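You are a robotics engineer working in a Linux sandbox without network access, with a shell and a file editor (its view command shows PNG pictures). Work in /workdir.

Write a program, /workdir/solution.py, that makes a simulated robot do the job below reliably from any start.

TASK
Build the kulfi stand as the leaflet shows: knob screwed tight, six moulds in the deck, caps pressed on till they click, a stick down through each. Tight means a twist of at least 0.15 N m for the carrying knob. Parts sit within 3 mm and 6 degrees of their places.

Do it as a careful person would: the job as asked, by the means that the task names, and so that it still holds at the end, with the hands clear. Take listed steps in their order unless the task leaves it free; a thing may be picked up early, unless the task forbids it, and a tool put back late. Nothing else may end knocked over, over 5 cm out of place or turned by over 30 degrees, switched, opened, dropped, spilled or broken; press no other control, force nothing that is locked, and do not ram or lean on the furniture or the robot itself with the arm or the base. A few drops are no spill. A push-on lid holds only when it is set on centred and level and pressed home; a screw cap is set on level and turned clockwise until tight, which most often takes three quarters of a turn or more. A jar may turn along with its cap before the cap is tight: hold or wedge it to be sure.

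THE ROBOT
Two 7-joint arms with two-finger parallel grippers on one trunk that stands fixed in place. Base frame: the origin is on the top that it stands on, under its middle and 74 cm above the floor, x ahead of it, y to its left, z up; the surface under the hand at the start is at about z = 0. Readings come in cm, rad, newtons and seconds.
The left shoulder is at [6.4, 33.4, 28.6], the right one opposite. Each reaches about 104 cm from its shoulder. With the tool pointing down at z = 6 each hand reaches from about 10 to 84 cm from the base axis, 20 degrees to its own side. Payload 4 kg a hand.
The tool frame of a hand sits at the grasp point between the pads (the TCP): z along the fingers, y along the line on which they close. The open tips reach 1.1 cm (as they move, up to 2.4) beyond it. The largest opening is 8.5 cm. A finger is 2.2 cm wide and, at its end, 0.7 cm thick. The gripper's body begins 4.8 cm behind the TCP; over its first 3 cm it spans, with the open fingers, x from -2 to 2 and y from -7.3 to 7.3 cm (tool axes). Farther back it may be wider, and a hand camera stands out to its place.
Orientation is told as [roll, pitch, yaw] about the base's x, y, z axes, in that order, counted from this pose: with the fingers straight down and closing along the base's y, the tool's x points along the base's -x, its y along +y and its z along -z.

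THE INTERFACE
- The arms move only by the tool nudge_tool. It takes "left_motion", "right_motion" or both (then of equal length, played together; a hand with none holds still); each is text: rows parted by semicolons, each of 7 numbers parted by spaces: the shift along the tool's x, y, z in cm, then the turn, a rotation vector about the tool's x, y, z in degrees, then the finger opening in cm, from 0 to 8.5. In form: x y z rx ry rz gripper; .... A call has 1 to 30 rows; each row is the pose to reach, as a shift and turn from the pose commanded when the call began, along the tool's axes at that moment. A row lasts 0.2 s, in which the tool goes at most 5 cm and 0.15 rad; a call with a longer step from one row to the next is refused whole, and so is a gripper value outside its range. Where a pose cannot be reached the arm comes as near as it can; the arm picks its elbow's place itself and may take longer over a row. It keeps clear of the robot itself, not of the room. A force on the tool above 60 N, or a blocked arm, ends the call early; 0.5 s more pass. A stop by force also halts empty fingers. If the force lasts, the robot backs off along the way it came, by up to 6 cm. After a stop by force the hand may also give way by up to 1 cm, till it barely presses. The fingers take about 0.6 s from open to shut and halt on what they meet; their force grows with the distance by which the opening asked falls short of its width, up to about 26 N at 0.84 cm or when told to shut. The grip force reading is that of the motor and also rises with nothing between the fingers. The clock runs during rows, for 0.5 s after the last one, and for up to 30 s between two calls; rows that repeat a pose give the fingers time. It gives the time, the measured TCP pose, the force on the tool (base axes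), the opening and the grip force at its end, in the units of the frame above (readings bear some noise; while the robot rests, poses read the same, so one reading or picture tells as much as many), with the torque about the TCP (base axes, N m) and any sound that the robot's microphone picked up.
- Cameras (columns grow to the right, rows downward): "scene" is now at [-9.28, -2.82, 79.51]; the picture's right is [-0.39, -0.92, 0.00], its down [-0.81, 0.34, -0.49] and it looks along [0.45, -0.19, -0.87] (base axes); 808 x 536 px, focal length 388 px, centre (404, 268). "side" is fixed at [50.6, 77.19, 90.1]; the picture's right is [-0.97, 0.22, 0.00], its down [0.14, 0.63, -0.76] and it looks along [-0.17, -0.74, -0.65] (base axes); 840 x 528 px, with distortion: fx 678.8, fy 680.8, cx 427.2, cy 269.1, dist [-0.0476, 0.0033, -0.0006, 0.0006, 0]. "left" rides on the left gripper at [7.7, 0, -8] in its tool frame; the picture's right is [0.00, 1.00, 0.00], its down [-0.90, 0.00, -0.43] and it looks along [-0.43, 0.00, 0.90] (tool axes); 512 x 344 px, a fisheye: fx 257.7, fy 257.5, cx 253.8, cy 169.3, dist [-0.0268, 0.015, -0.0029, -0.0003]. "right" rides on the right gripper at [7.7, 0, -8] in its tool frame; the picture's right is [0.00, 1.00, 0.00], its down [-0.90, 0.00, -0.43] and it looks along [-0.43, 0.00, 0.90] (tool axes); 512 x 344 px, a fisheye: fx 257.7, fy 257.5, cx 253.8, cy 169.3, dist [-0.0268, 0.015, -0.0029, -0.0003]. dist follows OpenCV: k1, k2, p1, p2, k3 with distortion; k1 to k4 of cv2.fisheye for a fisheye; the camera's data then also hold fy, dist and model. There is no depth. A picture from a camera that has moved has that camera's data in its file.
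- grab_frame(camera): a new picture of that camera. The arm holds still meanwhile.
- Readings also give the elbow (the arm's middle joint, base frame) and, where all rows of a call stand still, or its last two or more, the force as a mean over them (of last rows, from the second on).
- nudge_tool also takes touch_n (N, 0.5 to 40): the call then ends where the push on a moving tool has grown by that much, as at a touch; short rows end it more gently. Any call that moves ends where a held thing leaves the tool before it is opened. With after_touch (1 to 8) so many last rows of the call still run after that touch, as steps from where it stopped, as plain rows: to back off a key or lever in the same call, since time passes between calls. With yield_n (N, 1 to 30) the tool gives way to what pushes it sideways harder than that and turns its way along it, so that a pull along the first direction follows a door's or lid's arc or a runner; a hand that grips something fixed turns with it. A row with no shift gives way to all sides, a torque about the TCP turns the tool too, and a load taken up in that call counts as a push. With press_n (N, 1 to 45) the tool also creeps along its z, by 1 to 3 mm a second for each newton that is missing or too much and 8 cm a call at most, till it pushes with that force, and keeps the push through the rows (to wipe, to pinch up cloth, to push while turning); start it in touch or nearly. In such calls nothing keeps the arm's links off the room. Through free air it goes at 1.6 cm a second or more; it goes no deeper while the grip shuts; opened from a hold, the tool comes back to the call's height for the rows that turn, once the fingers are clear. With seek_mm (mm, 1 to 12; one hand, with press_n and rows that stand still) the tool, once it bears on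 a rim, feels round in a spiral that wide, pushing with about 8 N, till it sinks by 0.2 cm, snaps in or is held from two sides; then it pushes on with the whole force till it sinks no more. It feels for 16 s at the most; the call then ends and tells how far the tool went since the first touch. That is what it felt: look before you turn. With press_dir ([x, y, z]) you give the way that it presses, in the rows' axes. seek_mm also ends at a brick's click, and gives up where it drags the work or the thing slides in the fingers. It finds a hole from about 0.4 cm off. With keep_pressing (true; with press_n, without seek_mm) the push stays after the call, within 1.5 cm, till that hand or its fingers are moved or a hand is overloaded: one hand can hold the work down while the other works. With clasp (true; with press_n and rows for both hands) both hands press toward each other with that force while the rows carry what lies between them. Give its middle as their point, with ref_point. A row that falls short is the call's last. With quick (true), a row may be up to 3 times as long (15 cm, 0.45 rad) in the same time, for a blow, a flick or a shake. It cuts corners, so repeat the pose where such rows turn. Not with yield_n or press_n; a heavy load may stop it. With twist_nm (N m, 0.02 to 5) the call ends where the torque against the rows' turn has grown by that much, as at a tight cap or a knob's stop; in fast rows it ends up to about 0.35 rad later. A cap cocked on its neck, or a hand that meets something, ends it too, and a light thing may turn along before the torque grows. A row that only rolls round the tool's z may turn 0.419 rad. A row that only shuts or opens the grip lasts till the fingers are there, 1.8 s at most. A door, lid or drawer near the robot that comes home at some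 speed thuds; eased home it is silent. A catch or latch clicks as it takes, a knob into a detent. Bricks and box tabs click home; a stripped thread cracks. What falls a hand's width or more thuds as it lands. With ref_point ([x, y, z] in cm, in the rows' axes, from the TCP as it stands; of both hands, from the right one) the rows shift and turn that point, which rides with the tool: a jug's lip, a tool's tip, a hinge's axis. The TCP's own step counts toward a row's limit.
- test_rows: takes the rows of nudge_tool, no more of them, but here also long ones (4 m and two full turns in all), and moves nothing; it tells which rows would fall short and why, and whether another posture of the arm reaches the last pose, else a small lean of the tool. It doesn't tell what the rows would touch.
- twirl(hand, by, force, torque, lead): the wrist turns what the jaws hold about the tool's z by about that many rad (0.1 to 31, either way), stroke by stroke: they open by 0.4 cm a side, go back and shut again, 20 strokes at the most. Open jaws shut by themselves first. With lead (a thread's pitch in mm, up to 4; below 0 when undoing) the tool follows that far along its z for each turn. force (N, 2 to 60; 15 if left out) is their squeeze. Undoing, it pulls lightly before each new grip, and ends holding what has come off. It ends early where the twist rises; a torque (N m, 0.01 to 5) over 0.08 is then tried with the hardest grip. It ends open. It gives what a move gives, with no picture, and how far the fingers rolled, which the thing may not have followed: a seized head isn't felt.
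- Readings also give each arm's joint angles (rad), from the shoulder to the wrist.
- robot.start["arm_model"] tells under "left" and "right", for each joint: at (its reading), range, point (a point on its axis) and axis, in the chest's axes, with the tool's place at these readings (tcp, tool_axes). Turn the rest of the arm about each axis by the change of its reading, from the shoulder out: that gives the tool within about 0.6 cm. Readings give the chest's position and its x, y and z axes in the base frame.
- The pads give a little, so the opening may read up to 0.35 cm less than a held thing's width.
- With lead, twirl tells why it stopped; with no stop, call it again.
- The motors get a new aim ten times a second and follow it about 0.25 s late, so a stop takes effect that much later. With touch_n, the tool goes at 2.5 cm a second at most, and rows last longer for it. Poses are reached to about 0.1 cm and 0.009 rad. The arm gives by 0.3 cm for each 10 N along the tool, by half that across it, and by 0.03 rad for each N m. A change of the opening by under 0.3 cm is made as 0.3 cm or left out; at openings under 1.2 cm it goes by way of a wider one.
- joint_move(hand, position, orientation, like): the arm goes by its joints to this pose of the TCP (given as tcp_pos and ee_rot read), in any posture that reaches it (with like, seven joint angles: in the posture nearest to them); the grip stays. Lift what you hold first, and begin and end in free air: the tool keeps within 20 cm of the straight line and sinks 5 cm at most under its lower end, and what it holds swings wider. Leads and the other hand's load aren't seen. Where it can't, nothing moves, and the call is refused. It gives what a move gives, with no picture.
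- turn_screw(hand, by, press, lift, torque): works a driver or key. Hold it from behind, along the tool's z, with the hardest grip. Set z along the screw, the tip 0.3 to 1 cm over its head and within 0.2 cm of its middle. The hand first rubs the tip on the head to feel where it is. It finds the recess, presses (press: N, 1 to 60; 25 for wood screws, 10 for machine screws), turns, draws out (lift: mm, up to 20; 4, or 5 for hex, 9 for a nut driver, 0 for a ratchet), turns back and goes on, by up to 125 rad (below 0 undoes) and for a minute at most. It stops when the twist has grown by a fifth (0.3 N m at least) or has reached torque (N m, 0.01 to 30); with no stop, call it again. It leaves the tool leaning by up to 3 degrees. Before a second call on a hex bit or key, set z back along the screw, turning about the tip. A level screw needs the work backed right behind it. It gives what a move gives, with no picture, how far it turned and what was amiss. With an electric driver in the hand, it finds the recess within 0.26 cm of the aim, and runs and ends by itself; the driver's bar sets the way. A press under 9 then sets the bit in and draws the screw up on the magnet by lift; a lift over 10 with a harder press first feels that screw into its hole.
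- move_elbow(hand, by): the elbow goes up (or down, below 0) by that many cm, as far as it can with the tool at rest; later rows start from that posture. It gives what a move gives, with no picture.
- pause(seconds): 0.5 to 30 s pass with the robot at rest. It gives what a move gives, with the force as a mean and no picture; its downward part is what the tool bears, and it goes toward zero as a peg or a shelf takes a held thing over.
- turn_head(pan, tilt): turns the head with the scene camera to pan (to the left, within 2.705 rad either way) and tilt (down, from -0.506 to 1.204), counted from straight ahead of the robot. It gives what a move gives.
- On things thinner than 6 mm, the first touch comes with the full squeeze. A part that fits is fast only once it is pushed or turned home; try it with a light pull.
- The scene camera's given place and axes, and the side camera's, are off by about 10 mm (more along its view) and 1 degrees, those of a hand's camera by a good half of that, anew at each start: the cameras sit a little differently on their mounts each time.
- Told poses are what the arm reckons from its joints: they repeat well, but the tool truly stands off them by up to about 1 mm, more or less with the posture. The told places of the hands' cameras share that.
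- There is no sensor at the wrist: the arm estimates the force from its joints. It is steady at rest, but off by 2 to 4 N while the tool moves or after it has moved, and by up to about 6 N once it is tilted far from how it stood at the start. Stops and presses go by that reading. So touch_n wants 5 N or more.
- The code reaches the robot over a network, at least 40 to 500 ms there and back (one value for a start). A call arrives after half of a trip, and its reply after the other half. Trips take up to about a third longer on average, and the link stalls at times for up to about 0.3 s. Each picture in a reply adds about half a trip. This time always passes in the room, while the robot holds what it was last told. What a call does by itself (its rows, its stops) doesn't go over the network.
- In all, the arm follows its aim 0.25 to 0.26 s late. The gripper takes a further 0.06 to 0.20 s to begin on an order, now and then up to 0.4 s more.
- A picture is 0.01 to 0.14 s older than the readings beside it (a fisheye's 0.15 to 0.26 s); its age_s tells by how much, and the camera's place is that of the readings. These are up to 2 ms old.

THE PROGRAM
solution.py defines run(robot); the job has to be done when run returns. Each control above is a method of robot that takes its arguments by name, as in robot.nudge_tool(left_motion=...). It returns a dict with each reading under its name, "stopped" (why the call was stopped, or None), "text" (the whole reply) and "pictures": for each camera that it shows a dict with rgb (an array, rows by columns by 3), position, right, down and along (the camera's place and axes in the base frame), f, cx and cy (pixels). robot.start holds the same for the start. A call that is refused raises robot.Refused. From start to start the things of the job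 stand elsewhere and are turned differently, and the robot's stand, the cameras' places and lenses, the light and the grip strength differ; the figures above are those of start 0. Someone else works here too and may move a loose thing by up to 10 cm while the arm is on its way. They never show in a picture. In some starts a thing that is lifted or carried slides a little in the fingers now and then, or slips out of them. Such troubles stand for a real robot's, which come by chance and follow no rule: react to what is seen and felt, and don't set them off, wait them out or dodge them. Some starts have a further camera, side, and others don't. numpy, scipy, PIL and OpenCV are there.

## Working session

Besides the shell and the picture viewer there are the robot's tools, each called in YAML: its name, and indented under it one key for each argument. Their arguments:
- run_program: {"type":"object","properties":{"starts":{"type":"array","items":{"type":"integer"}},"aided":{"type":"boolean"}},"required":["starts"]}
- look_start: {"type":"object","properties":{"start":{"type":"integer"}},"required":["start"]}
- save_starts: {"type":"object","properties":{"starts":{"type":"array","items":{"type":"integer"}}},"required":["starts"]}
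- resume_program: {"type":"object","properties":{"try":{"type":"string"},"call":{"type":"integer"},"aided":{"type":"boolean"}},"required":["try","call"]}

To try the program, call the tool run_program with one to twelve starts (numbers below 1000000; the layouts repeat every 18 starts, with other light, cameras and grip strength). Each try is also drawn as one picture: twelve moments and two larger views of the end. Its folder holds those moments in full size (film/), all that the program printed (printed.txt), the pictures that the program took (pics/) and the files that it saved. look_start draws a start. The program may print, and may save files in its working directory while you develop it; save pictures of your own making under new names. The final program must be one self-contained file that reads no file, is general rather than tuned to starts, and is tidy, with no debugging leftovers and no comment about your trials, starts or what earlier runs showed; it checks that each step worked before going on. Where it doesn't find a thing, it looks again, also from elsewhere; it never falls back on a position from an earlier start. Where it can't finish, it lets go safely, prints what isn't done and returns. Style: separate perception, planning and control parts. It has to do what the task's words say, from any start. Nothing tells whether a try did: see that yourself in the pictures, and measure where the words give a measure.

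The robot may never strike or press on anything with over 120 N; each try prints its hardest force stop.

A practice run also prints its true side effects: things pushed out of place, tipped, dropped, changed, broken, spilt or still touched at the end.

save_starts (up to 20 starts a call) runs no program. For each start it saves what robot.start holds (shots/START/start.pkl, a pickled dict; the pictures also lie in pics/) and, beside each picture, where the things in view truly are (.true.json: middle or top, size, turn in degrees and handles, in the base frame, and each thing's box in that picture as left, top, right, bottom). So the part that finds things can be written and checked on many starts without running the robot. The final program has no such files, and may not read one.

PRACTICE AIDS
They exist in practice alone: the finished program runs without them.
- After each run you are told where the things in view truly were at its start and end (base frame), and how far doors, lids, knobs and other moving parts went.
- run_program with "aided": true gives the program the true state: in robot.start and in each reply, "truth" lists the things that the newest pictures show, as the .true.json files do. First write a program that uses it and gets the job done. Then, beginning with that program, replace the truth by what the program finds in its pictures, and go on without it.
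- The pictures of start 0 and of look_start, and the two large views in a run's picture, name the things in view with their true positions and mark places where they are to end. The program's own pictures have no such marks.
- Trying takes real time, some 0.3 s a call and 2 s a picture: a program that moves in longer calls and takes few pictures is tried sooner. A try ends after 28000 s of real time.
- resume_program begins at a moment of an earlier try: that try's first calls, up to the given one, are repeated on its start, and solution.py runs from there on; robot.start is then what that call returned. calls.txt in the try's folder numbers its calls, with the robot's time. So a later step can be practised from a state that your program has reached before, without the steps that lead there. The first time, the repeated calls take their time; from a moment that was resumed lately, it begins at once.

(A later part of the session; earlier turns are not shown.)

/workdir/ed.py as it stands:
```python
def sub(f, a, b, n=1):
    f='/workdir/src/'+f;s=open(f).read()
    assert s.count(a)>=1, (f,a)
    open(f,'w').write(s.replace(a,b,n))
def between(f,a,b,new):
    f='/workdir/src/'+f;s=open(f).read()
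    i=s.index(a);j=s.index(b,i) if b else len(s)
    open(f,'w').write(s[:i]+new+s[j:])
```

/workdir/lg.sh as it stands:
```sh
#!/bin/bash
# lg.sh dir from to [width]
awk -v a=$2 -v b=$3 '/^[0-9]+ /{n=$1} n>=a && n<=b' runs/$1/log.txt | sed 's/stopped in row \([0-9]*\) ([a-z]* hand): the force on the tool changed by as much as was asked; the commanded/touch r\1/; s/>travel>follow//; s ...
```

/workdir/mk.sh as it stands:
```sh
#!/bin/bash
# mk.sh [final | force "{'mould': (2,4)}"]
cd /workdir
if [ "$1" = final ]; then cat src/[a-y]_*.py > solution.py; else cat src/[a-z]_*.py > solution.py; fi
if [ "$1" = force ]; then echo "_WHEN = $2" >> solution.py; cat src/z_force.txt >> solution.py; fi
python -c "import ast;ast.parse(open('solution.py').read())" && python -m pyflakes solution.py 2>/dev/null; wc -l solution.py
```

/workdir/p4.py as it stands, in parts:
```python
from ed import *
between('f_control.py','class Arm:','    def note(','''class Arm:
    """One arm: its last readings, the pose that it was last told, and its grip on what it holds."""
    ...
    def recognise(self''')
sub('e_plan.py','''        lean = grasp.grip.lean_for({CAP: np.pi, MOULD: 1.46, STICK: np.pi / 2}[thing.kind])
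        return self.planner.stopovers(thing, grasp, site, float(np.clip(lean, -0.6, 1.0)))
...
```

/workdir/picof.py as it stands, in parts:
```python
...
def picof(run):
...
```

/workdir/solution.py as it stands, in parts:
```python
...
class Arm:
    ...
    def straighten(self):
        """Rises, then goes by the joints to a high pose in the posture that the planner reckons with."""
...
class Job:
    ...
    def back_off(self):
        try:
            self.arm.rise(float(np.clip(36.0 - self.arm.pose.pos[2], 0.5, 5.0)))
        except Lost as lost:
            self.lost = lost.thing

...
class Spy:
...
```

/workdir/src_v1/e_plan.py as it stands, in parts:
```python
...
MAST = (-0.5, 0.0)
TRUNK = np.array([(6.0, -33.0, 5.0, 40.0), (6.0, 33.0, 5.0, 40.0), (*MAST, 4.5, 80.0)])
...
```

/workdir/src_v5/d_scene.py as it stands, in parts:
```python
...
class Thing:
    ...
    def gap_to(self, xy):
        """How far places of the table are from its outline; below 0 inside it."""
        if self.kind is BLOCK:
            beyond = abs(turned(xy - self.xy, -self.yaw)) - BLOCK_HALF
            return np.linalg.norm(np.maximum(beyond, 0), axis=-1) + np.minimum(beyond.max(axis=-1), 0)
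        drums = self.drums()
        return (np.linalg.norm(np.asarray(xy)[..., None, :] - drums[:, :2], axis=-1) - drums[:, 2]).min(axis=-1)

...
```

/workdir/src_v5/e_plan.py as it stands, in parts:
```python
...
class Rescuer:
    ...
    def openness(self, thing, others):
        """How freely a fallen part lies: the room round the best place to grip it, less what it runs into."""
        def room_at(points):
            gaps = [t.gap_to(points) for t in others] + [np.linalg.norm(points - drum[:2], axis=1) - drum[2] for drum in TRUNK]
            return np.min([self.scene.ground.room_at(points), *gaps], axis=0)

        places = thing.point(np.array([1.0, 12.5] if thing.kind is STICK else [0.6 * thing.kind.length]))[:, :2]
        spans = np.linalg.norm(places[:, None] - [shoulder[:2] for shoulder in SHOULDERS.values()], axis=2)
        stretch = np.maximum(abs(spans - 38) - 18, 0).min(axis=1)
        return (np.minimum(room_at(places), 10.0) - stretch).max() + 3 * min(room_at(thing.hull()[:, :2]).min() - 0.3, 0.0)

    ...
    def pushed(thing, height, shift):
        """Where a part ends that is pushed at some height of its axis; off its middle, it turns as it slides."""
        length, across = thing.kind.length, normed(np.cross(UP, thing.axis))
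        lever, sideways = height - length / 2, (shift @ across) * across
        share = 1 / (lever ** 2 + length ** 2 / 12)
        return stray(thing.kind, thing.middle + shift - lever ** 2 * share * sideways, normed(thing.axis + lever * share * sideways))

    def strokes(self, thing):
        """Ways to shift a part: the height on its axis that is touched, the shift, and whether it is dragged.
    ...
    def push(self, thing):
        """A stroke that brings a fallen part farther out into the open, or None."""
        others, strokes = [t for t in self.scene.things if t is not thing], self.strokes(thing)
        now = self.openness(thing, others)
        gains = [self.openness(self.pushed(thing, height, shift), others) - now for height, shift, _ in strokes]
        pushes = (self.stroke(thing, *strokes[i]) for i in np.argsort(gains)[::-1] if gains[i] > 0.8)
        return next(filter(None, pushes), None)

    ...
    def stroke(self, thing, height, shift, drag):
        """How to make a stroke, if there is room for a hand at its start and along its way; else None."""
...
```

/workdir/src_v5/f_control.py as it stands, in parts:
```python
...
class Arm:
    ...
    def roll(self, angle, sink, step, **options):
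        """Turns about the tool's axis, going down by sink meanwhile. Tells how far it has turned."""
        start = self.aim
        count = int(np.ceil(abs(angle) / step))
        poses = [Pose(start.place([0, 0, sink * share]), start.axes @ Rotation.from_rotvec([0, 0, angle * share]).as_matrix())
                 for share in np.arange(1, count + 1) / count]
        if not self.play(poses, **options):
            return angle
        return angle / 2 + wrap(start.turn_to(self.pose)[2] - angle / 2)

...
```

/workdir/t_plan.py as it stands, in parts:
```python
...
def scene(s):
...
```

```bash
cd /workdir; sed -i "s#'src/#'#" /tmp/e.py; PYTHONPATH=. python /tmp/e.py; ./mk.sh; cat t_plan.py; time SH=0.1 python t_resc.py mould 8 1 3 8
```

```text
2366 solution.py
from lib import *
import time,sys,pickle,os
def scene(s):
    eyes={h:Eye() for h in HANDS};f=f'v/scene{s}.pk'
    sc=Scene()
    if os.path.exists(f):
        g,T=pickle.load(open(f,'rb'));sc.ground.__dict__.update(g);K={k.name:k for k in Scene.SOUGHT}
        sc.things=[Thing(K[n],xy,yaw) for n,xy,yaw in T]
    else:
        if 1<=s<=12:
            V=[mk(f,eyes['right']) for f in sorted(glob.glob(f'runs/011_start{s}/pics/*right.png'))[1:]]
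            V+=[mk(f,eyes['left']) for f in sorted(glob.glob(f'runs/011_start{s}/pics/*left.png'))[1:][3:]]
        else:
            from picof import picof
            V=[mk(p['f'],eyes['right' if 'right' in p['f'] else 'left']) for p in picof('013_start0' if s==0 else f'015_start{s}') if 'begin' in p['where']]
        sc.chart(V);pickle.dump((sc.ground.__dict__,[(t.kind.name,t.xy,t.yaw) for t in sc.things]),open(f,'wb'))
    b=sc.loose(BLOCK)[0]
    for xy in b.free_holes(): sc.add(Thing(STICK,xy,foot=STICK_FOOT),b)
    return sc
def build(sc,thing,site):
    thing.xy,thing.foot,thing.built=np.array(site),HOME[thing.kind],True;sc.add(thing)
if __name__=='__main__':
  for s in map(int,sys.argv[1:]):
    sc=scene(s);P=Planner(sc);txt=[];t=time.time()
    base=sc.loose(BASE)[0];hand='right';at={h:station(h,*PARK[h]) for h in HANDS}
    for kind in (DECK,KNOB,MOULD,CAP,STICK):
        for i in range(kind.count):
            site=base.xy+(hole_offsets(0)[i] if kind.count>1 else 0)
            for k in range(3):
                p=P.transfer(sc.loose(kind),site,hand)
                if p is None: txt.append('NONE '+kind.name);break
                if hand!=p.grasp.hand:
                    if not P.route(hand,at[hand],station(hand,*PARK[hand]),hand_balls(kind.opening)): txt.append('NOPARK')
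                    at[hand]=station(hand,*PARK[hand])
                hand=p.grasp.hand
                if not P.route(hand,at[hand],p.grasp.pose.raised(12),hand_balls(kind.opening)): txt.append('NOWAY')
                sc.remove(p.thing)
                goal=p.stopover.pose.raised(3) if p.stopover else P.hold(hand,p.grasp.grip,site,HOME[kind]).pose.raised((17 if kind is STICK else 13)-HOME[kind])
                r=P.route(hand,p.grasp.pose.raised(6.5 if kind is STICK else 3),goal,p.grasp.grip.balls());at[hand]=goal.raised(3)
                if not r or p.stopover or p.cost>9: txt.append('%s %s%s c%.0f tw%.1f z%.0f'%(kind.name,hand[0],p.thing.xy.round().astype(int).tolist(),p.cost,to_polar(hand,p.grasp.pose)[3],max(q.pos[2] for q in r) if r else -99)+(' L%.2f>%s'%(p.grasp.pose.lean,p.stopover.pose.pos[:2].round()) if p.stopover else ''))
                if not p.stopover: build(sc,p.thing,site);break
                p.thing.xy=p.grasp.grip.part(p.stopover.pose).xy;sc.things.append(p.thing)
    print(s,[k.name for k in sc.missing()],'%.0fs'%(time.time()-t),'; '.join(txt))
mould [('direct', 18), ('drag', 1), ('later', 0), ('lay', 6), (('pushes', 1, True), 1)] time mean 1.7 max 15.2
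real	1m40.653s
user	1m38.544s
sys	0m0.062s
```

```bash
cd /workdir; cat > /tmp/e.py <<'E'
from ed import *
sub('e_plan.py','''        gains = [self.openness(self.pushed(thing, height, shift), others) - now for height, shift, _ in strokes]
        pushes = (self.stroke(thing, *strokes[i]) for i in np.argsort(gains)[::-1] if gains[i] > 0.8)
''','''        gains = np.array([self.openness(self.pushed(thing, height, shift), others) - now for height, shift, _ in strokes])
        order = np.argsort([drag for *_, drag in strokes] - gains)
        pushes = (self.stroke(thing, *strokes[i]) for i in order if gains[i] > 0.8)
''')
sub('e_plan.py','''            gaps = [t.gap_to(points) for t in others] + [np.linalg.norm(points - drum[:2], axis=1) - drum[2] for drum in TRUNK]
            return np.min([self.scene.ground.room_at(points), *gaps], axis=0)
''','''            gaps = [t.gap_to(points) for t in others] + [np.linalg.norm(points - drum[:2], axis=1) - drum[2] for drum in TRUNK]
            return np.min([self.scene.ground.room_at(points), *gaps], axis=0)
''')
sub('e_plan.py','''        stretch = np.maximum(abs(spans - 38) - 18, 0).min(axis=1)
''','''        stretch = np.maximum(abs(spans - 38) - 18, 0).min(axis=1) + 0.5 * np.maximum(20 - np.linalg.norm(places - MAST, axis=1), 0)
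''')
E
PYTHONPATH=. python /tmp/e.py; ./mk.sh
sed -e 's/xy=t.xy+(base.xy-t.xy).*;d=unit/xy=np.array([rng.uniform(-2,14),rng.uniform(-26,26)]);d=unit/' t_resc.py > t_resc2.py
(time python t_resc2.py mould 6 1 3 8 9 > /tmp/a.txt 2>&1 ) & (time python t_resc2.py cap 6 1 3 8 9 >/tmp/b.txt 2>&1; python t_resc2.py knob 6 1 3 8 9 >>/tmp/b.txt 2>&1); wait; cat /tmp/a.txt /tmp/b.txt
```

```text
2367 solution.py
mould [('direct', 13), ('drag', 1), ('later', 2), ('lay', 11), (('pushes', 1, True), 2)] time mean 1.3 max 12.4
cap [('direct', 14), ('drag', 0), ('lay', 10), (('pushes', 1, True), 1)] time mean 1.4 max 4.1
1 NONE 0 [  1. -12.   1.] [-0. -1.  0.] 0 grasps base [ 35. -20.] open 2.1 room 5.8 (6.2, 'mould')
8 NONE 0 [ -2. -17.   1.] [-0.8  0.6  0. ] 0 grasps base [ 37. -29.] open 0.8 room 3.5 (2.6, 'mould')
knob [('direct', 16), ('drag', 2), ('lay', 6), ('none', 2), (('pushes', 1, True), 2)] time mean 1.3 max 9.1
real	0m38.866s
user	0m37.461s
sys	0m0.058s

real	0m49.542s
user	0m48.558s
sys	0m0.040s
```

```bash
cd /workdir; cat src/z_dev.py; cat mock.sh; (time ./mock.sh 0.03 0.03 5 300) 2>&1 | tail -30
```

```text
# ---------------- development only
import sys as _sys, traceback as _tb, pickle as _pk
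_LOG = open("log.txt", "w")
_JOB = []
def log(*a):
    print(*a, file=_LOG, flush=True)
def _r(v, n=2):
    return np.round(np.asarray(v, float), n).tolist()
def _stack():
    f, names = _sys._getframe(2), []
    while f:
        if f.f_code.co_name not in ("run", "attempt", "<module>", "play", "<listcomp>", "<genexpr>", "wrapper") and f.f_code.co_filename == _stack.__code__.co_filename:
            names.append(f.f_code.co_name)
        f = f.f_back
    return ">".join(names[::-1])
class Spy:
    def __init__(self, robot):
        self._robot, self.start, self.Refused, self.n = robot, robot.start, robot.Refused, 0
    def __getattr__(self, name):
        def wrapper(**kw):
            self.n += 1
            where = _stack()
            try:
                o = getattr(self._robot, name)(**kw)
            except self.Refused as e:
                log(self.n, where, "REFUSED", name, e); raise
            h = "left" if "left_motion" in kw or "left" in (kw.get("hand"), kw.get("camera")) else "right"
            opts = {k: v for k, v in kw.items() if not k.endswith("motion") and k not in ("camera", "hand", "like", "orientation", "position")}
            if name == "test_rows":
                log(self.n, where, "test:", o["text"][:300].replace("\n", " ")); return o
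            if name == "grab_frame":
                log(self.n, where, "PIC", h); return o
            heard = [l for l in o["text"].split("\n") if "heard" in l]
            tr = ""
            p = np.array(o[h + "_tcp_pos"])
            near = [t for t in o.get("truth", []) if np.hypot(*(p[:2] - t["centre"][:2])) < 2.5]
            if near:
                tr = " T " + "; ".join("%s %s z%s y%s t%s" % (t["name"][-5:], t["centre"][:2], t["foot_top_z"][0], t["yaw"], t["tilt"]) for t in near[-3:])
            if "search" in where or "left the tool" in str(o["stopped"]):
                tr += " ALL " + "; ".join("%s %s z%s y%s t%s" % (t["name"][-5:], t["centre"][:2], t["foot_top_z"], t["yaw"], t["tilt"]) for t in o.get("truth", []) if t["tilt"] > 4)
            q = o[h + "_joint angles"]
            log(self.n, "%.0fs" % o["time"], where, h[0], _r(p), "F", _r(o[h + "_force"], 0), "Mz %.2f" % o[h + "_moment"][2], "w", o[h + "_width"],
                "q3 %.1f q7 %.1f e%.0f" % (q[2], q[6], o[h + "_elbow"][2]), opts or "", ("STOP " + o["stopped"][:100]) if o["stopped"] else "", *heard, tr)
            return o
        return wrapper
def _trace(cls, name, say):
    f = getattr(cls, name)
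    def wrapper(self, *a, **k):
        r = f(self, *a, **k)
        text = say(self, r, *a)
        if text: log("   #", name, text)
        return r
    setattr(cls, name, wrapper)
def _fit(f):
    return "None" if not f else "%s yaw %.3f g %.2f sup %.2f seen %.2f" % (_r(f.xy), f.yaw, f.growth, f.support, f.seen)
def _seen(self, r, view, *a):
    return "%s at %s z%.2f: %s" % (self.kind.name, _r(self.xy), self.foot, _fit(r) if r else "NOT " + _fit(fit_outline(view, self.kind, self.xy, self.foot, self.yaw, .4)))
_trace(Thing, "seen_in", _seen)
_trace(Scene, "find_again", lambda s, r, t, v: "%s %s %s" % (t.kind.name, r, _r(t.xy)))
_trace(Scene, "find_stand", lambda s, r, v: "%s %s" % (r, _r(s.built(DECK)[0].xy)))
_trace(Scene, "chart", lambda s, r, v: "; ".join("%s %s %.2f" % (t.kind.name, _r(t.xy, 1), t.merit) for t in s.things if t.kind is not STICK))
_trace(Scene, "calibrate", lambda s, r, v, g: " ".join(str(_r(np.r_[e.mount[:3], np.degrees(e.mount[3:])])) for e in dict.fromkeys(x.lens.eye for x in v)))
_trace(Arm, "look", lambda s, r: s.load and "foot %s%s" % (_r(s.load.foot), " SLID" if s.slid else ""))
def _th(t):
    return t and "%s mid %s axis %s%s%s" % (t.kind.name, _r(t.middle), _r(t.axis), " astray" * t.astray, " built" * t.built)
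_trace(Rescuer, "push", lambda s, r, *a: "NONE" if not r else "%s %s from %s lean %.2f by %s" % (_th(r.thing), r.start.hand, _r(r.start.pose.pos), r.start.pose.lean, _r(r.shift)) + " DRAG" * r.drag)
def _plan(s, r, *a):
    return "NONE" if not r else "%s cost %.1f %s at %s twist %.1f lean %.2f griplean %.2f foot %s stop %s" % (_th(r.thing), r.cost, r.grasp.hand, _r(r.grasp.pose.pos), *to_polar(r.grasp.hand, r.grasp.pose)[3:], r.grasp.grip.lean, _r(r.grasp.grip.foot), r.stopover and (_r(r.stopover.pose.pos), _r(r.stopover.pose.lean))) + (" CLEAR %s" % _r(r.grasp.clear.pos) if r.grasp.clear else "")
_trace(Planner, "transfer", _plan)
_trace(Rescuer, "plan", _plan)
_trace(Scene, "recognise", lambda s, r, *a: str(_th(r)))
_trace(Scene, "track", lambda s, r, *a: str(_th(r)))
_trace(Trail, "follow", lambda s, r, *a: "None" if r is None else "score %.2f %s %s" % (r[0], _r(r[1]), _r(r[2])))
_trace(Arm, "roll", lambda s, r, a, *x: "%.2f" % r if a > 0 else "")
#FORCE
def run(robot):
    import builtins
    plain = builtins.print
    def both(*a, **k):
        plain(*a, **k)
        if "file" not in k: plain("!!", *a, file=_LOG, flush=True)
    globals()["print"] = both
    try:
        Job(Spy(robot)).run()
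    except Exception:
        log(_tb.format_exc()); print("DEV CRASH", _tb.format_exc()[-150:])
#!/bin/bash
(timeout 570 python t_mock.py $1 $2 $3 0 1 2 3 4 5 12 13 14 > v/o1 & timeout 570 python t_mock.py $1 $2 $3 6 7 8 9 10 11 15 16 17 > v/o2; wait)
cat v/o1 v/o2 | grep -c "built 20.*is built"
cat v/o1 v/o2 | grep -v "built 20.*is built.$" | sed 's/|![a-z]* slip\.//g; s/drop //g; s/  */ /g; s/tilt /t/g; s/|Setback: there is no free way for the [a-z]* hand./|NW/g; s/moved [a-z]*|//g' | cut -c1-${4:-400}
0
0 built 2 calls 95 1s CRASH fit_knob:1849>screw:2207>roll:1751>play:1653>order:1618>nudge_tool:50>place:183ValueError('matmul: Input operand 1 has a mismatch in its core dimension 0, with gufunc signature (n?,k),(k,m?)->(n?,m?) (size 3 is different from 0)')
1 built 2 calls 107 1s CRASH fit_knob:1849>screw:2207>roll:1751>play:1653>order:1618>nudge_tool:50>place:183ValueError('matmul: Input operand 1 has a mismatch in its core dimension 0, with gufunc signature (n?,k),(k,m?)->(n?,m?) (size 3 is different from 0)')
2 built 2 calls 97 1s CRASH fit_knob:1849>screw:2207>roll:1751>play:1653>order:1618>nudge_tool:50>place:183ValueError('matmul: Input operand 1 has a mismatch in its core dimension 0, with gufunc signature (n?,k),(k,m?)->(n?,m?) (size 3 is different from 0)')
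3 built 2 calls 95 1s CRASH fit_knob:1849>screw:2207>roll:1751>play:1653>order:1618>nudge_tool:50>place:183ValueError('matmul: Input operand 1 has a mismatch in its core dimension 0, with gufunc signature (n?,k),(k,m?)->(n?,m?) (size 3 is different from 0)')
4 built 2 calls 108 1s CRASH fit_knob:1849>screw:2207>roll:1751>play:1653>order:1618>nudge_tool:50>place:183ValueError('matmul: Input operand 1 has a mismatch in its core dimension 0, with gufunc signature (n?,k),(k,m?)->(n?,m?) (size 3 is different from 0)')
5 built 2 calls 94 1s CRASH fit_knob:1849>screw:2207>roll:1751>play:1653>order:1618>nudge_tool:50>place:183ValueError('matmul: Input operand 1 has a mismatch in its core dimension 0, with gufunc signature (n?,k),(k,m?)->(n?,m?) (size 3 is different from 0)')
12 built 2 calls 97 1s CRASH fit_knob:1849>screw:2207>roll:1751>play:1653>order:1618>nudge_tool:50>place:183ValueError('matmul: Input operand 1 has a mismatch in its core dimension 0, with gufunc signature (n?,k),(k,m?)->(n?,m?) (size 3 is different from 0)')
13 built 2 calls 108 1s CRASH fit_knob:1849>screw:2207>roll:1751>play:1653>order:1618>nudge_tool:50>place:183ValueError('matmul: Input operand 1 has a mismatch in its core dimension 0, with gufunc signature (n?,k),(k,m?)->(n?,m?) (size 3 is different from 0)')
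14 built 2 calls 95 1s CRASH fit_knob:1849>screw:2207>roll:1751>play:1653>order:1618>nudge_tool:50>place:183ValueError('matmul: Input operand 1 has a mismatch in its core dimension 0, with gufunc signature (n?,k),(k,m?)->(n?,m?) (size 3 is different from 0)')
6 built 2 calls 97 1s CRASH fit_knob:1849>screw:2207>roll:1751>play:1653>order:1618>nudge_tool:50>place:183ValueError('matmul: Input operand 1 has a mismatch in its core dimension 0, with gufunc signature (n?,k),(k,m?)->(n?,m?) (size 3 is different from 0)')
7 built 2 calls 94 1s CRASH fit_knob:1849>screw:2207>roll:1751>play:1653>order:1618>nudge_tool:50>place:183ValueError('matmul: Input operand 1 has a mismatch in its core dimension 0, with gufunc signature (n?,k),(k,m?)->(n?,m?) (size 3 is different from 0)')
8 built 2 calls 95 1s CRASH fit_knob:1849>screw:2207>roll:1751>play:1653>order:1618>nudge_tool:50>place:183ValueError('matmul: Input operand 1 has a mismatch in its core dimension 0, with gufunc signature (n?,k),(k,m?)->(n?,m?) (size 3 is different from 0)')
9 built 2 calls 105 1s CRASH fit_knob:1849>screw:2207>roll:1751>play:1653>order:1618>nudge_tool:50>place:183ValueError('matmul: Input operand 1 has a mismatch in its core dimension 0, with gufunc signature (n?,k),(k,m?)->(n?,m?) (size 3 is different from 0)')
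10 built 2 calls 95 1s CRASH fit_knob:1849>screw:2207>roll:1751>play:1653>order:1618>nudge_tool:50>place:183ValueError('matmul: Input operand 1 has a mismatch in its core dimension 0, with gufunc signature (n?,k),(k,m?)->(n?,m?) (size 3 is different from 0)')
11 built 2 calls 108 1s CRASH fit_knob:1849>screw:2207>roll:1751>play:1653>order:1618>nudge_tool:50>place:183ValueError('matmul: Input operand 1 has a mismatch in its core dimension 0, with gufunc signature (n?,k),(k,m?)->(n?,m?) (size 3 is different from 0)')
15 built 2 calls 95 1s CRASH fit_knob:1849>screw:2207>roll:1751>play:1653>order:1618>nudge_tool:50>place:183ValueError('matmul: Input operand 1 has a mismatch in its core dimension 0, with gufunc signature (n?,k),(k,m?)->(n?,m?) (size 3 is different from 0)')
16 built 2 calls 104 1s CRASH fit_knob:1849>screw:2207>roll:1751>play:1653>order:1618>nudge_tool:50>place:183ValueError('matmul: Input operand 1 has a mismatch in its core dimension 0, with gufunc signature (n?,k),(k,m?)->(n?,m?) (size 3 is different from 0)')
17 built 2 calls 97 1s CRASH fit_knob:1849>screw:2207>roll:1751>play:1653>order:1618>nudge_tool:50>place:183ValueError('matmul: Input operand 1 has a mismatch in its core dimension 0, with gufunc signature (n?,k),(k,m?)->(n?,m?) (size 3 is different from 0)')

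real	0m8.285s
user	0m15.251s
sys	0m0.081s
```

```bash
cd /workdir; sed -n 2207p solution.py; cat > /tmp/e.py <<'E'
from ed import *
sub('f_control.py','count = int(np.ceil(abs(angle) / step))','count = max(int(np.ceil(abs(angle) / step)), 1)')
E
PYTHONPATH=. python /tmp/e.py; ./mk.sh; (time ./mock.sh 0.03 0.03 5 300) 2>&1 | tail -30
```

```text
            arm.roll(-angle, 0.0, 0.2)
2367 solution.py
18
16 built 20 calls 368 6s The kulfi stand is built. HIT5 [ 35. -32. 12.] -0.2 cap insert>sight>measure>views_from>follow

real	1m21.846s
user	2m21.334s
sys	0m0.256s
```

```bash
cd /workdir; ./mk.sh; cat >> solution.py <<'E'
def run(robot):
    job = Job(Spy(robot))
    for _ in range(3):
        job.back_off()
    job.arm.straighten()
E
grep -n "^32[0-4]\|^ *32[0-4]" runs/024_start65/calls.txt | cut -c1-150
```

```text
2367 solution.py
320:320 601.0 s nudge_tool
321:321 603.2 s nudge_tool
322:322 604.0 s nudge_tool
323:323 604.9 s nudge_tool
324:324 605.6 s nudge_tool
```

resume_program:
  try: "024_start65"
  call: 321

```text
start 65: the program ran to its end; ended at 621 s after 6 calls; force stops 0; side effects: none; picture: runs/025_start65/film.png
truly, at the start (base frame, cm): kulfi stand base middle [40.3, -20.8, 4.4], turned -87.0 degrees; six-hole deck middle [51.4, 13.1, 1.1], turned -94.0 degrees; kulfi mould middle [25.1, -24.6, 4.3], turned 179.0 degrees; bamboo stick middle [44.2, -37.1, 7.4], turned 99.0 degrees; kulfi mould middle [29.5, 4.2, 4.3], turned 32.0 degrees; bamboo stick middle [44.9, -41.6, 7.4], turned 99.0 degrees; kulfi mould middle [8.2, 18.5, 4.3], turned -173.0 degrees; bamboo stick middle [45.5, -46.0, 7.4], turned 99.0 degrees; kulfi mould middle [26.1, -34.8, 4.3], turned -122.0 degrees; bamboo stick middle [48.1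, -36.5, 7.4], turned 99.0 degrees; kulfi mould middle [40.0, -3.5, 4.3], turned -23.0 degrees; bamboo stick middle [48.8, -40.9, 7.4], turned 99.0 degrees; kulfi mould middle [23.8, -7.0, 4.3], turned -173.0 degrees; bamboo stick middle [49.5, -45.4, 7.4], turned 99.0 degrees; carrying knob middle [13.4, -40.1, 1.4], turned -160.0 degrees; mould cap middle [25.3, -16.1, 1.0], turned 175.0 degrees
truly, at the end (base frame, cm): kulfi stand base middle [40.3, -20.8, 4.4], turned -87.0 degrees; six-hole deck middle [40.3, -20.8, 6.5], turned -123.0 degrees; kulfi mould middle [34.3, -23.8, 4.9], turned -152.0 degrees; bamboo stick middle [44.2, -37.1, 7.4], turned 99.0 degrees; kulfi mould middle [34.7, -17.2, 4.9], turned -25.0 degrees; bamboo stick middle [44.9, -41.6, 7.4], turned 99.0 degrees; kulfi mould middle [5.3, 12.3, 1.8], turned 154.0 degrees; bamboo stick middle [45.5, -46.0, 7.4], turned 99.0 degrees; kulfi mould middle [39.9, -27.3, 4.9], turned -177.0 degrees; bamboo stick middle [48.1, -36.5, 7.4], turned 99.0 degrees; kulfi mould middle [46.1, -17.7, 4.9], turned -44.0 degrees; bamboo stick middle [48.8, -40.9, 7.4], turned 99.0 degrees; kulfi mould middle [40.6, -14.1, 4.9], turned 69.0 degrees; bamboo stick middle [49.5, -45.4, 7.4], turned 99.0 degrees; carrying knob middle [40.3, -20.8, 9.0], turned -23.0 degrees; mould cap middle [25.3, -16.1, 1.0], turned 175.0 degrees
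```

```bash
cd /workdir; cat runs/025_start65/log.txt | cut -c1-200; grep -n "mould \[8\|mould at \[8\|mid \[8\|mould at \[[0-9]\.[0-9]*, 1" runs/024_start65/log.txt | cut -c1-250 | head -20; ./lg.sh 024_start65 265 286 220
```

```text
1 604s back_off>rise>order r [7.77, 21.08, 22.37] F [-0.0, -0.0, -2.0] Mz -0.04 w 0.0 q3 -0.2 q7 -1.5 e63   
2 608s back_off>slide>order r [9.58, 16.36, 22.38] F [1.0, 1.0, 0.0] Mz 0.06 w 0.0 q3 -0.2 q7 -1.4 e65 {'touch_n': 9.0}  
3 609s back_off>rise>order r [9.57, 16.42, 27.45] F [0.0, -2.0, -1.0] Mz -0.11 w 0.0 q3 -0.2 q7 -1.5 e66   
4 610s back_off>rise>order r [9.51, 16.38, 32.35] F [-2.0, -2.0, -1.0] Mz -0.15 w 0.0 q3 -0.2 q7 -1.5 e66   
5 611s straighten>rise>order r [9.54, 16.4, 36.03] F [-0.0, 0.0, -1.0] Mz -0.02 w 0.0 q3 -0.2 q7 -1.5 e66   
6 621s straighten>joint_move r [20.29, -64.96, 33.92] F [1.0, -0.0, 0.0] Mz 0.04 w 0.0 q3 0.1 q7 0.0 e71   
35:   # chart deck [51.5, 13.3] 0.75; base [40.3, -20.6] 0.85; block [46.8, -41.0] 0.71; mould [40.0, -3.4] 0.89; mould [29.5, 4.3] 0.88; mould [25.1, -24.5] 0.87; mould [23.8, -6.9] 0.82; mould [26.1, -34.7] 0.79; mould [8.2, 18.6] 0.75; cap [36.8, 
341:   # transfer mould mid [8.21, 18.58, 4.25] axis [0.0, 0.0, 1.0] cost 5.9 right at [7.96, 18.59, 8.87] twist -1.6 lean -0.20 griplean -0.20 foot [2.01, -0.0, 8.65] stop ([14.79, 10.86, 8.87], -0.2)
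346:   # seen_in mould at [8.21, 18.58] z0.00: [8.26, 18.55] yaw 0.000 g -0.09 sup 1.00 seen 1.00
349:   # seen_in mould at [8.26, 18.55] z0.00: NOT [8.26, 18.55] yaw 0.000 g 0.00 sup 0.00 seen 1.00
351:   # seen_in mould at [8.26, 18.55] z0.00: NOT [8.26, 18.55] yaw 0.000 g 0.00 sup 0.00 seen 1.00
265 470s mould>pick>approach>follow>order r [33.46,0.64,18.07] F [0,-0,-1] w 6.08 q7 -1.3   
266 472s mould>pick>approach>follow>order r [7.92,18.6,20.89] F [0,-1,-0] w 6.08 q3 -0.2 q7 -1.5   
   # mould at [8.21,18.58] z0.00: [8.26,18.55] yaw 0.000 g -0.09 sup 1.00 seen 1.00
268 474s mould>pick>go>follow>order r [8.02,18.6,12.92] F [-1,-0,-0] w 6.08 q3 -0.2 q7 -1.5   
   # mould at [8.26,18.55] z0.00: NOT [8.26,18.55] yaw 0.000 g 0.00 sup 0.00 seen 1.00
   # find_again mould False [8.26,18.55]
   # mould at [8.26,18.55] z0.00: NOT [8.26,18.55] yaw 0.000 g 0.00 sup 0.00 seen 1.00
   # find_again mould False [8.26,18.55]
!! Setback: the mould isn't where it was.
270 475s back_off>rise>order r [8.04,18.58,17.88] F [-0,1,-1] w 6.08 q3 -0.2 q7 -1.5   
271 480s search>seek>take_over>change_to>park>order r [48.66,-28.09,26.27] F [0,0,-1] w 6.08 q7 -0.6   
272 484s search>seek>take_over>change_to>park>order r [20.34,-64.88,34.09] F [-0,0,-2] w 6.08 q3 0.6 q7 0.1   
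273 489s search>seek>take_over>views_from>follow>order l [8.31,18.6,27.03] F [1,-2,2] w 8.52 q3 -0.6 q7 -0.3   
275 493s search>seek>take_over>views_from>follow>order l [8.24,18.6,19.06] F [0,1,2] Mz -0.11 w 8.52 q3 -0.8 q7 -0.9   
276 496s search>seek>take_over>views_from>follow>lift_elbow>order l [8.25,18.59,19.05] F [0,0,2] w 8.52 q3 -0.5 q7 -1.8 {'by': 9.752517903178074}  
278 500s search>seek>take_over>views_from>follow>order l [8.24,18.52,38.5] F [-0,0,2] w 8.52 q7 -0.7   
279 504s search>seek>take_over>views_from>follow>order l [8.3,18.58,18.96] F [-1,1,3] w 8.52 q7 -0.0   
281 507s search>seek>take_over>views_from>follow>order l [8.27,18.54,38.48] F [-0,1,4] Mz 0.12 w 8.52 q3 0.2 q7 1.0   
282 511s search>seek>take_over>views_from>follow>order l [8.27,18.66,18.97] F [1,-3,3] w 8.52 q3 0.6 q7 1.7   
284 516s search>seek>take_over>views_from>follow>order l [8.32,18.54,27.06] F [-0,-1,2] Mz -0.13 w 8.52 q3 0.2 q7 0.8   
   # calibrate [-0.15,0.12,-0.82,-0.05,0.39,0.78]
286 519s search>seek>views_from>follow>order l [12.42,15.79,20.01] F [2,-1,3] w 8.52 q3 0.8 q7 2.2   
```

```bash
cd /workdir; cat picof.py | head -30; python - <<'E'
from picof import picof
from PIL import Image
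P=picof('024_start65')
print(P[0])
sel=[p for p in P if 260<=p['n']<=275] if 'n' in P[0] else None
print([(p['n'],p['f']) for p in sel])
ims=[Image.open(p['f']) for p in sel][:3]
W=Image.new('RGB',(512*len(ims),344))
for i,im in enumerate(ims): W.paste(im,(512*i,0))
W.save('v/x.png')
E
```

```text
"""picof(run) -> list of (call, where, file, following '#' lines)"""
import glob,re
def picof(run):
    L=open(f'/workdir/runs/{run}/log.txt').read().split('\n')
    fs=[f for f in sorted(glob.glob(f'/workdir/runs/{run}/pics/*t.png'),key=lambda f:int(f.split('/')[-1].split('_')[0])) if not f.split('/')[-1].startswith('000')]
    out=[];last=''
    for i,l in enumerate(L):
        if ' PIC ' in l:
            notes=[]
            for m in L[i+1:]:
                if not m.startswith('   #'): break
                notes.append(m[5:])
            w=float(re.search(r' w ([-\d.]+)',last).group(1))
            out.append(dict(call=int(l.split()[0]),where=l.split()[1],f=fs[len(out)],notes=notes,w=w,last=last))
        elif ' w ' in l and l[:1].isdigit(): last=l
    assert len(out)==len(fs),(len(out),len(fs))
    return out
def views(run,test=lambda p:True):
    import lib,numpy as np
    P=picof(run);eyes={h:lib.Eye() for h in lib.HANDS}
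    for p in P:
        h='right' if 'right' in p['f'] else 'left';e=eyes[h]
        if len(e.table_colours)<9 or test(p): v=lib.mk(p['f'],e,p['w'])
        if test(p): p['hand']=h;yield p,v
        for n in p['notes']:
            if n.startswith('calibrate'):
                m=[np.array(eval(x)) for x in re.findall(r'\[.*?\]',n)]
                for hh,x in zip(('left','right') if len(m)==2 else (h,),m): eyes[hh].mount=np.r_[x[:3],np.radians(x[3:])]
{'call': 7, 'where': 'work>begin>survey>look>order', 'f': '/workdir/runs/024_start65/pics/009_left.png', 'notes': [], 'w': 8.52, 'last': '6 21s work>begin>survey>follow>order l [46.07, 32.99, 32.0] F [2.0, -3.0, 3.0] Mz 0.04 w 8.52 q3 -0.1 q7 -0.0 e70   '}Traceback (most recent call last):
  File "<stdin>", line 6, in <module>
TypeError: 'NoneType' object is not iterable
```

View /workdir/v/x.png

```text
The path /workdir/v/x.png does not exist. Please provide a valid path.
```

```bash
cd /workdir; python - <<'E'
from picof import picof
from PIL import Image
P=picof('024_start65')
sel=[p for p in P if 260<=p['call']<=275]
print([(p['call'],p['f']) for p in sel])
ims=[Image.open(p['f']) for p in sel][-3:]
W=Image.new('RGB',(512*len(ims),344))
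for i,im in enumerate(ims): W.paste(im,(512*i,0))
W.save('v/x.png')
E
```

```text
[(263, '/workdir/runs/024_start65/pics/302_right.png'), (267, '/workdir/runs/024_start65/pics/306_right.png'), (269, '/workdir/runs/024_start65/pics/308_right.png'), (274, '/workdir/runs/024_start65/pics/314_left.png')]
```

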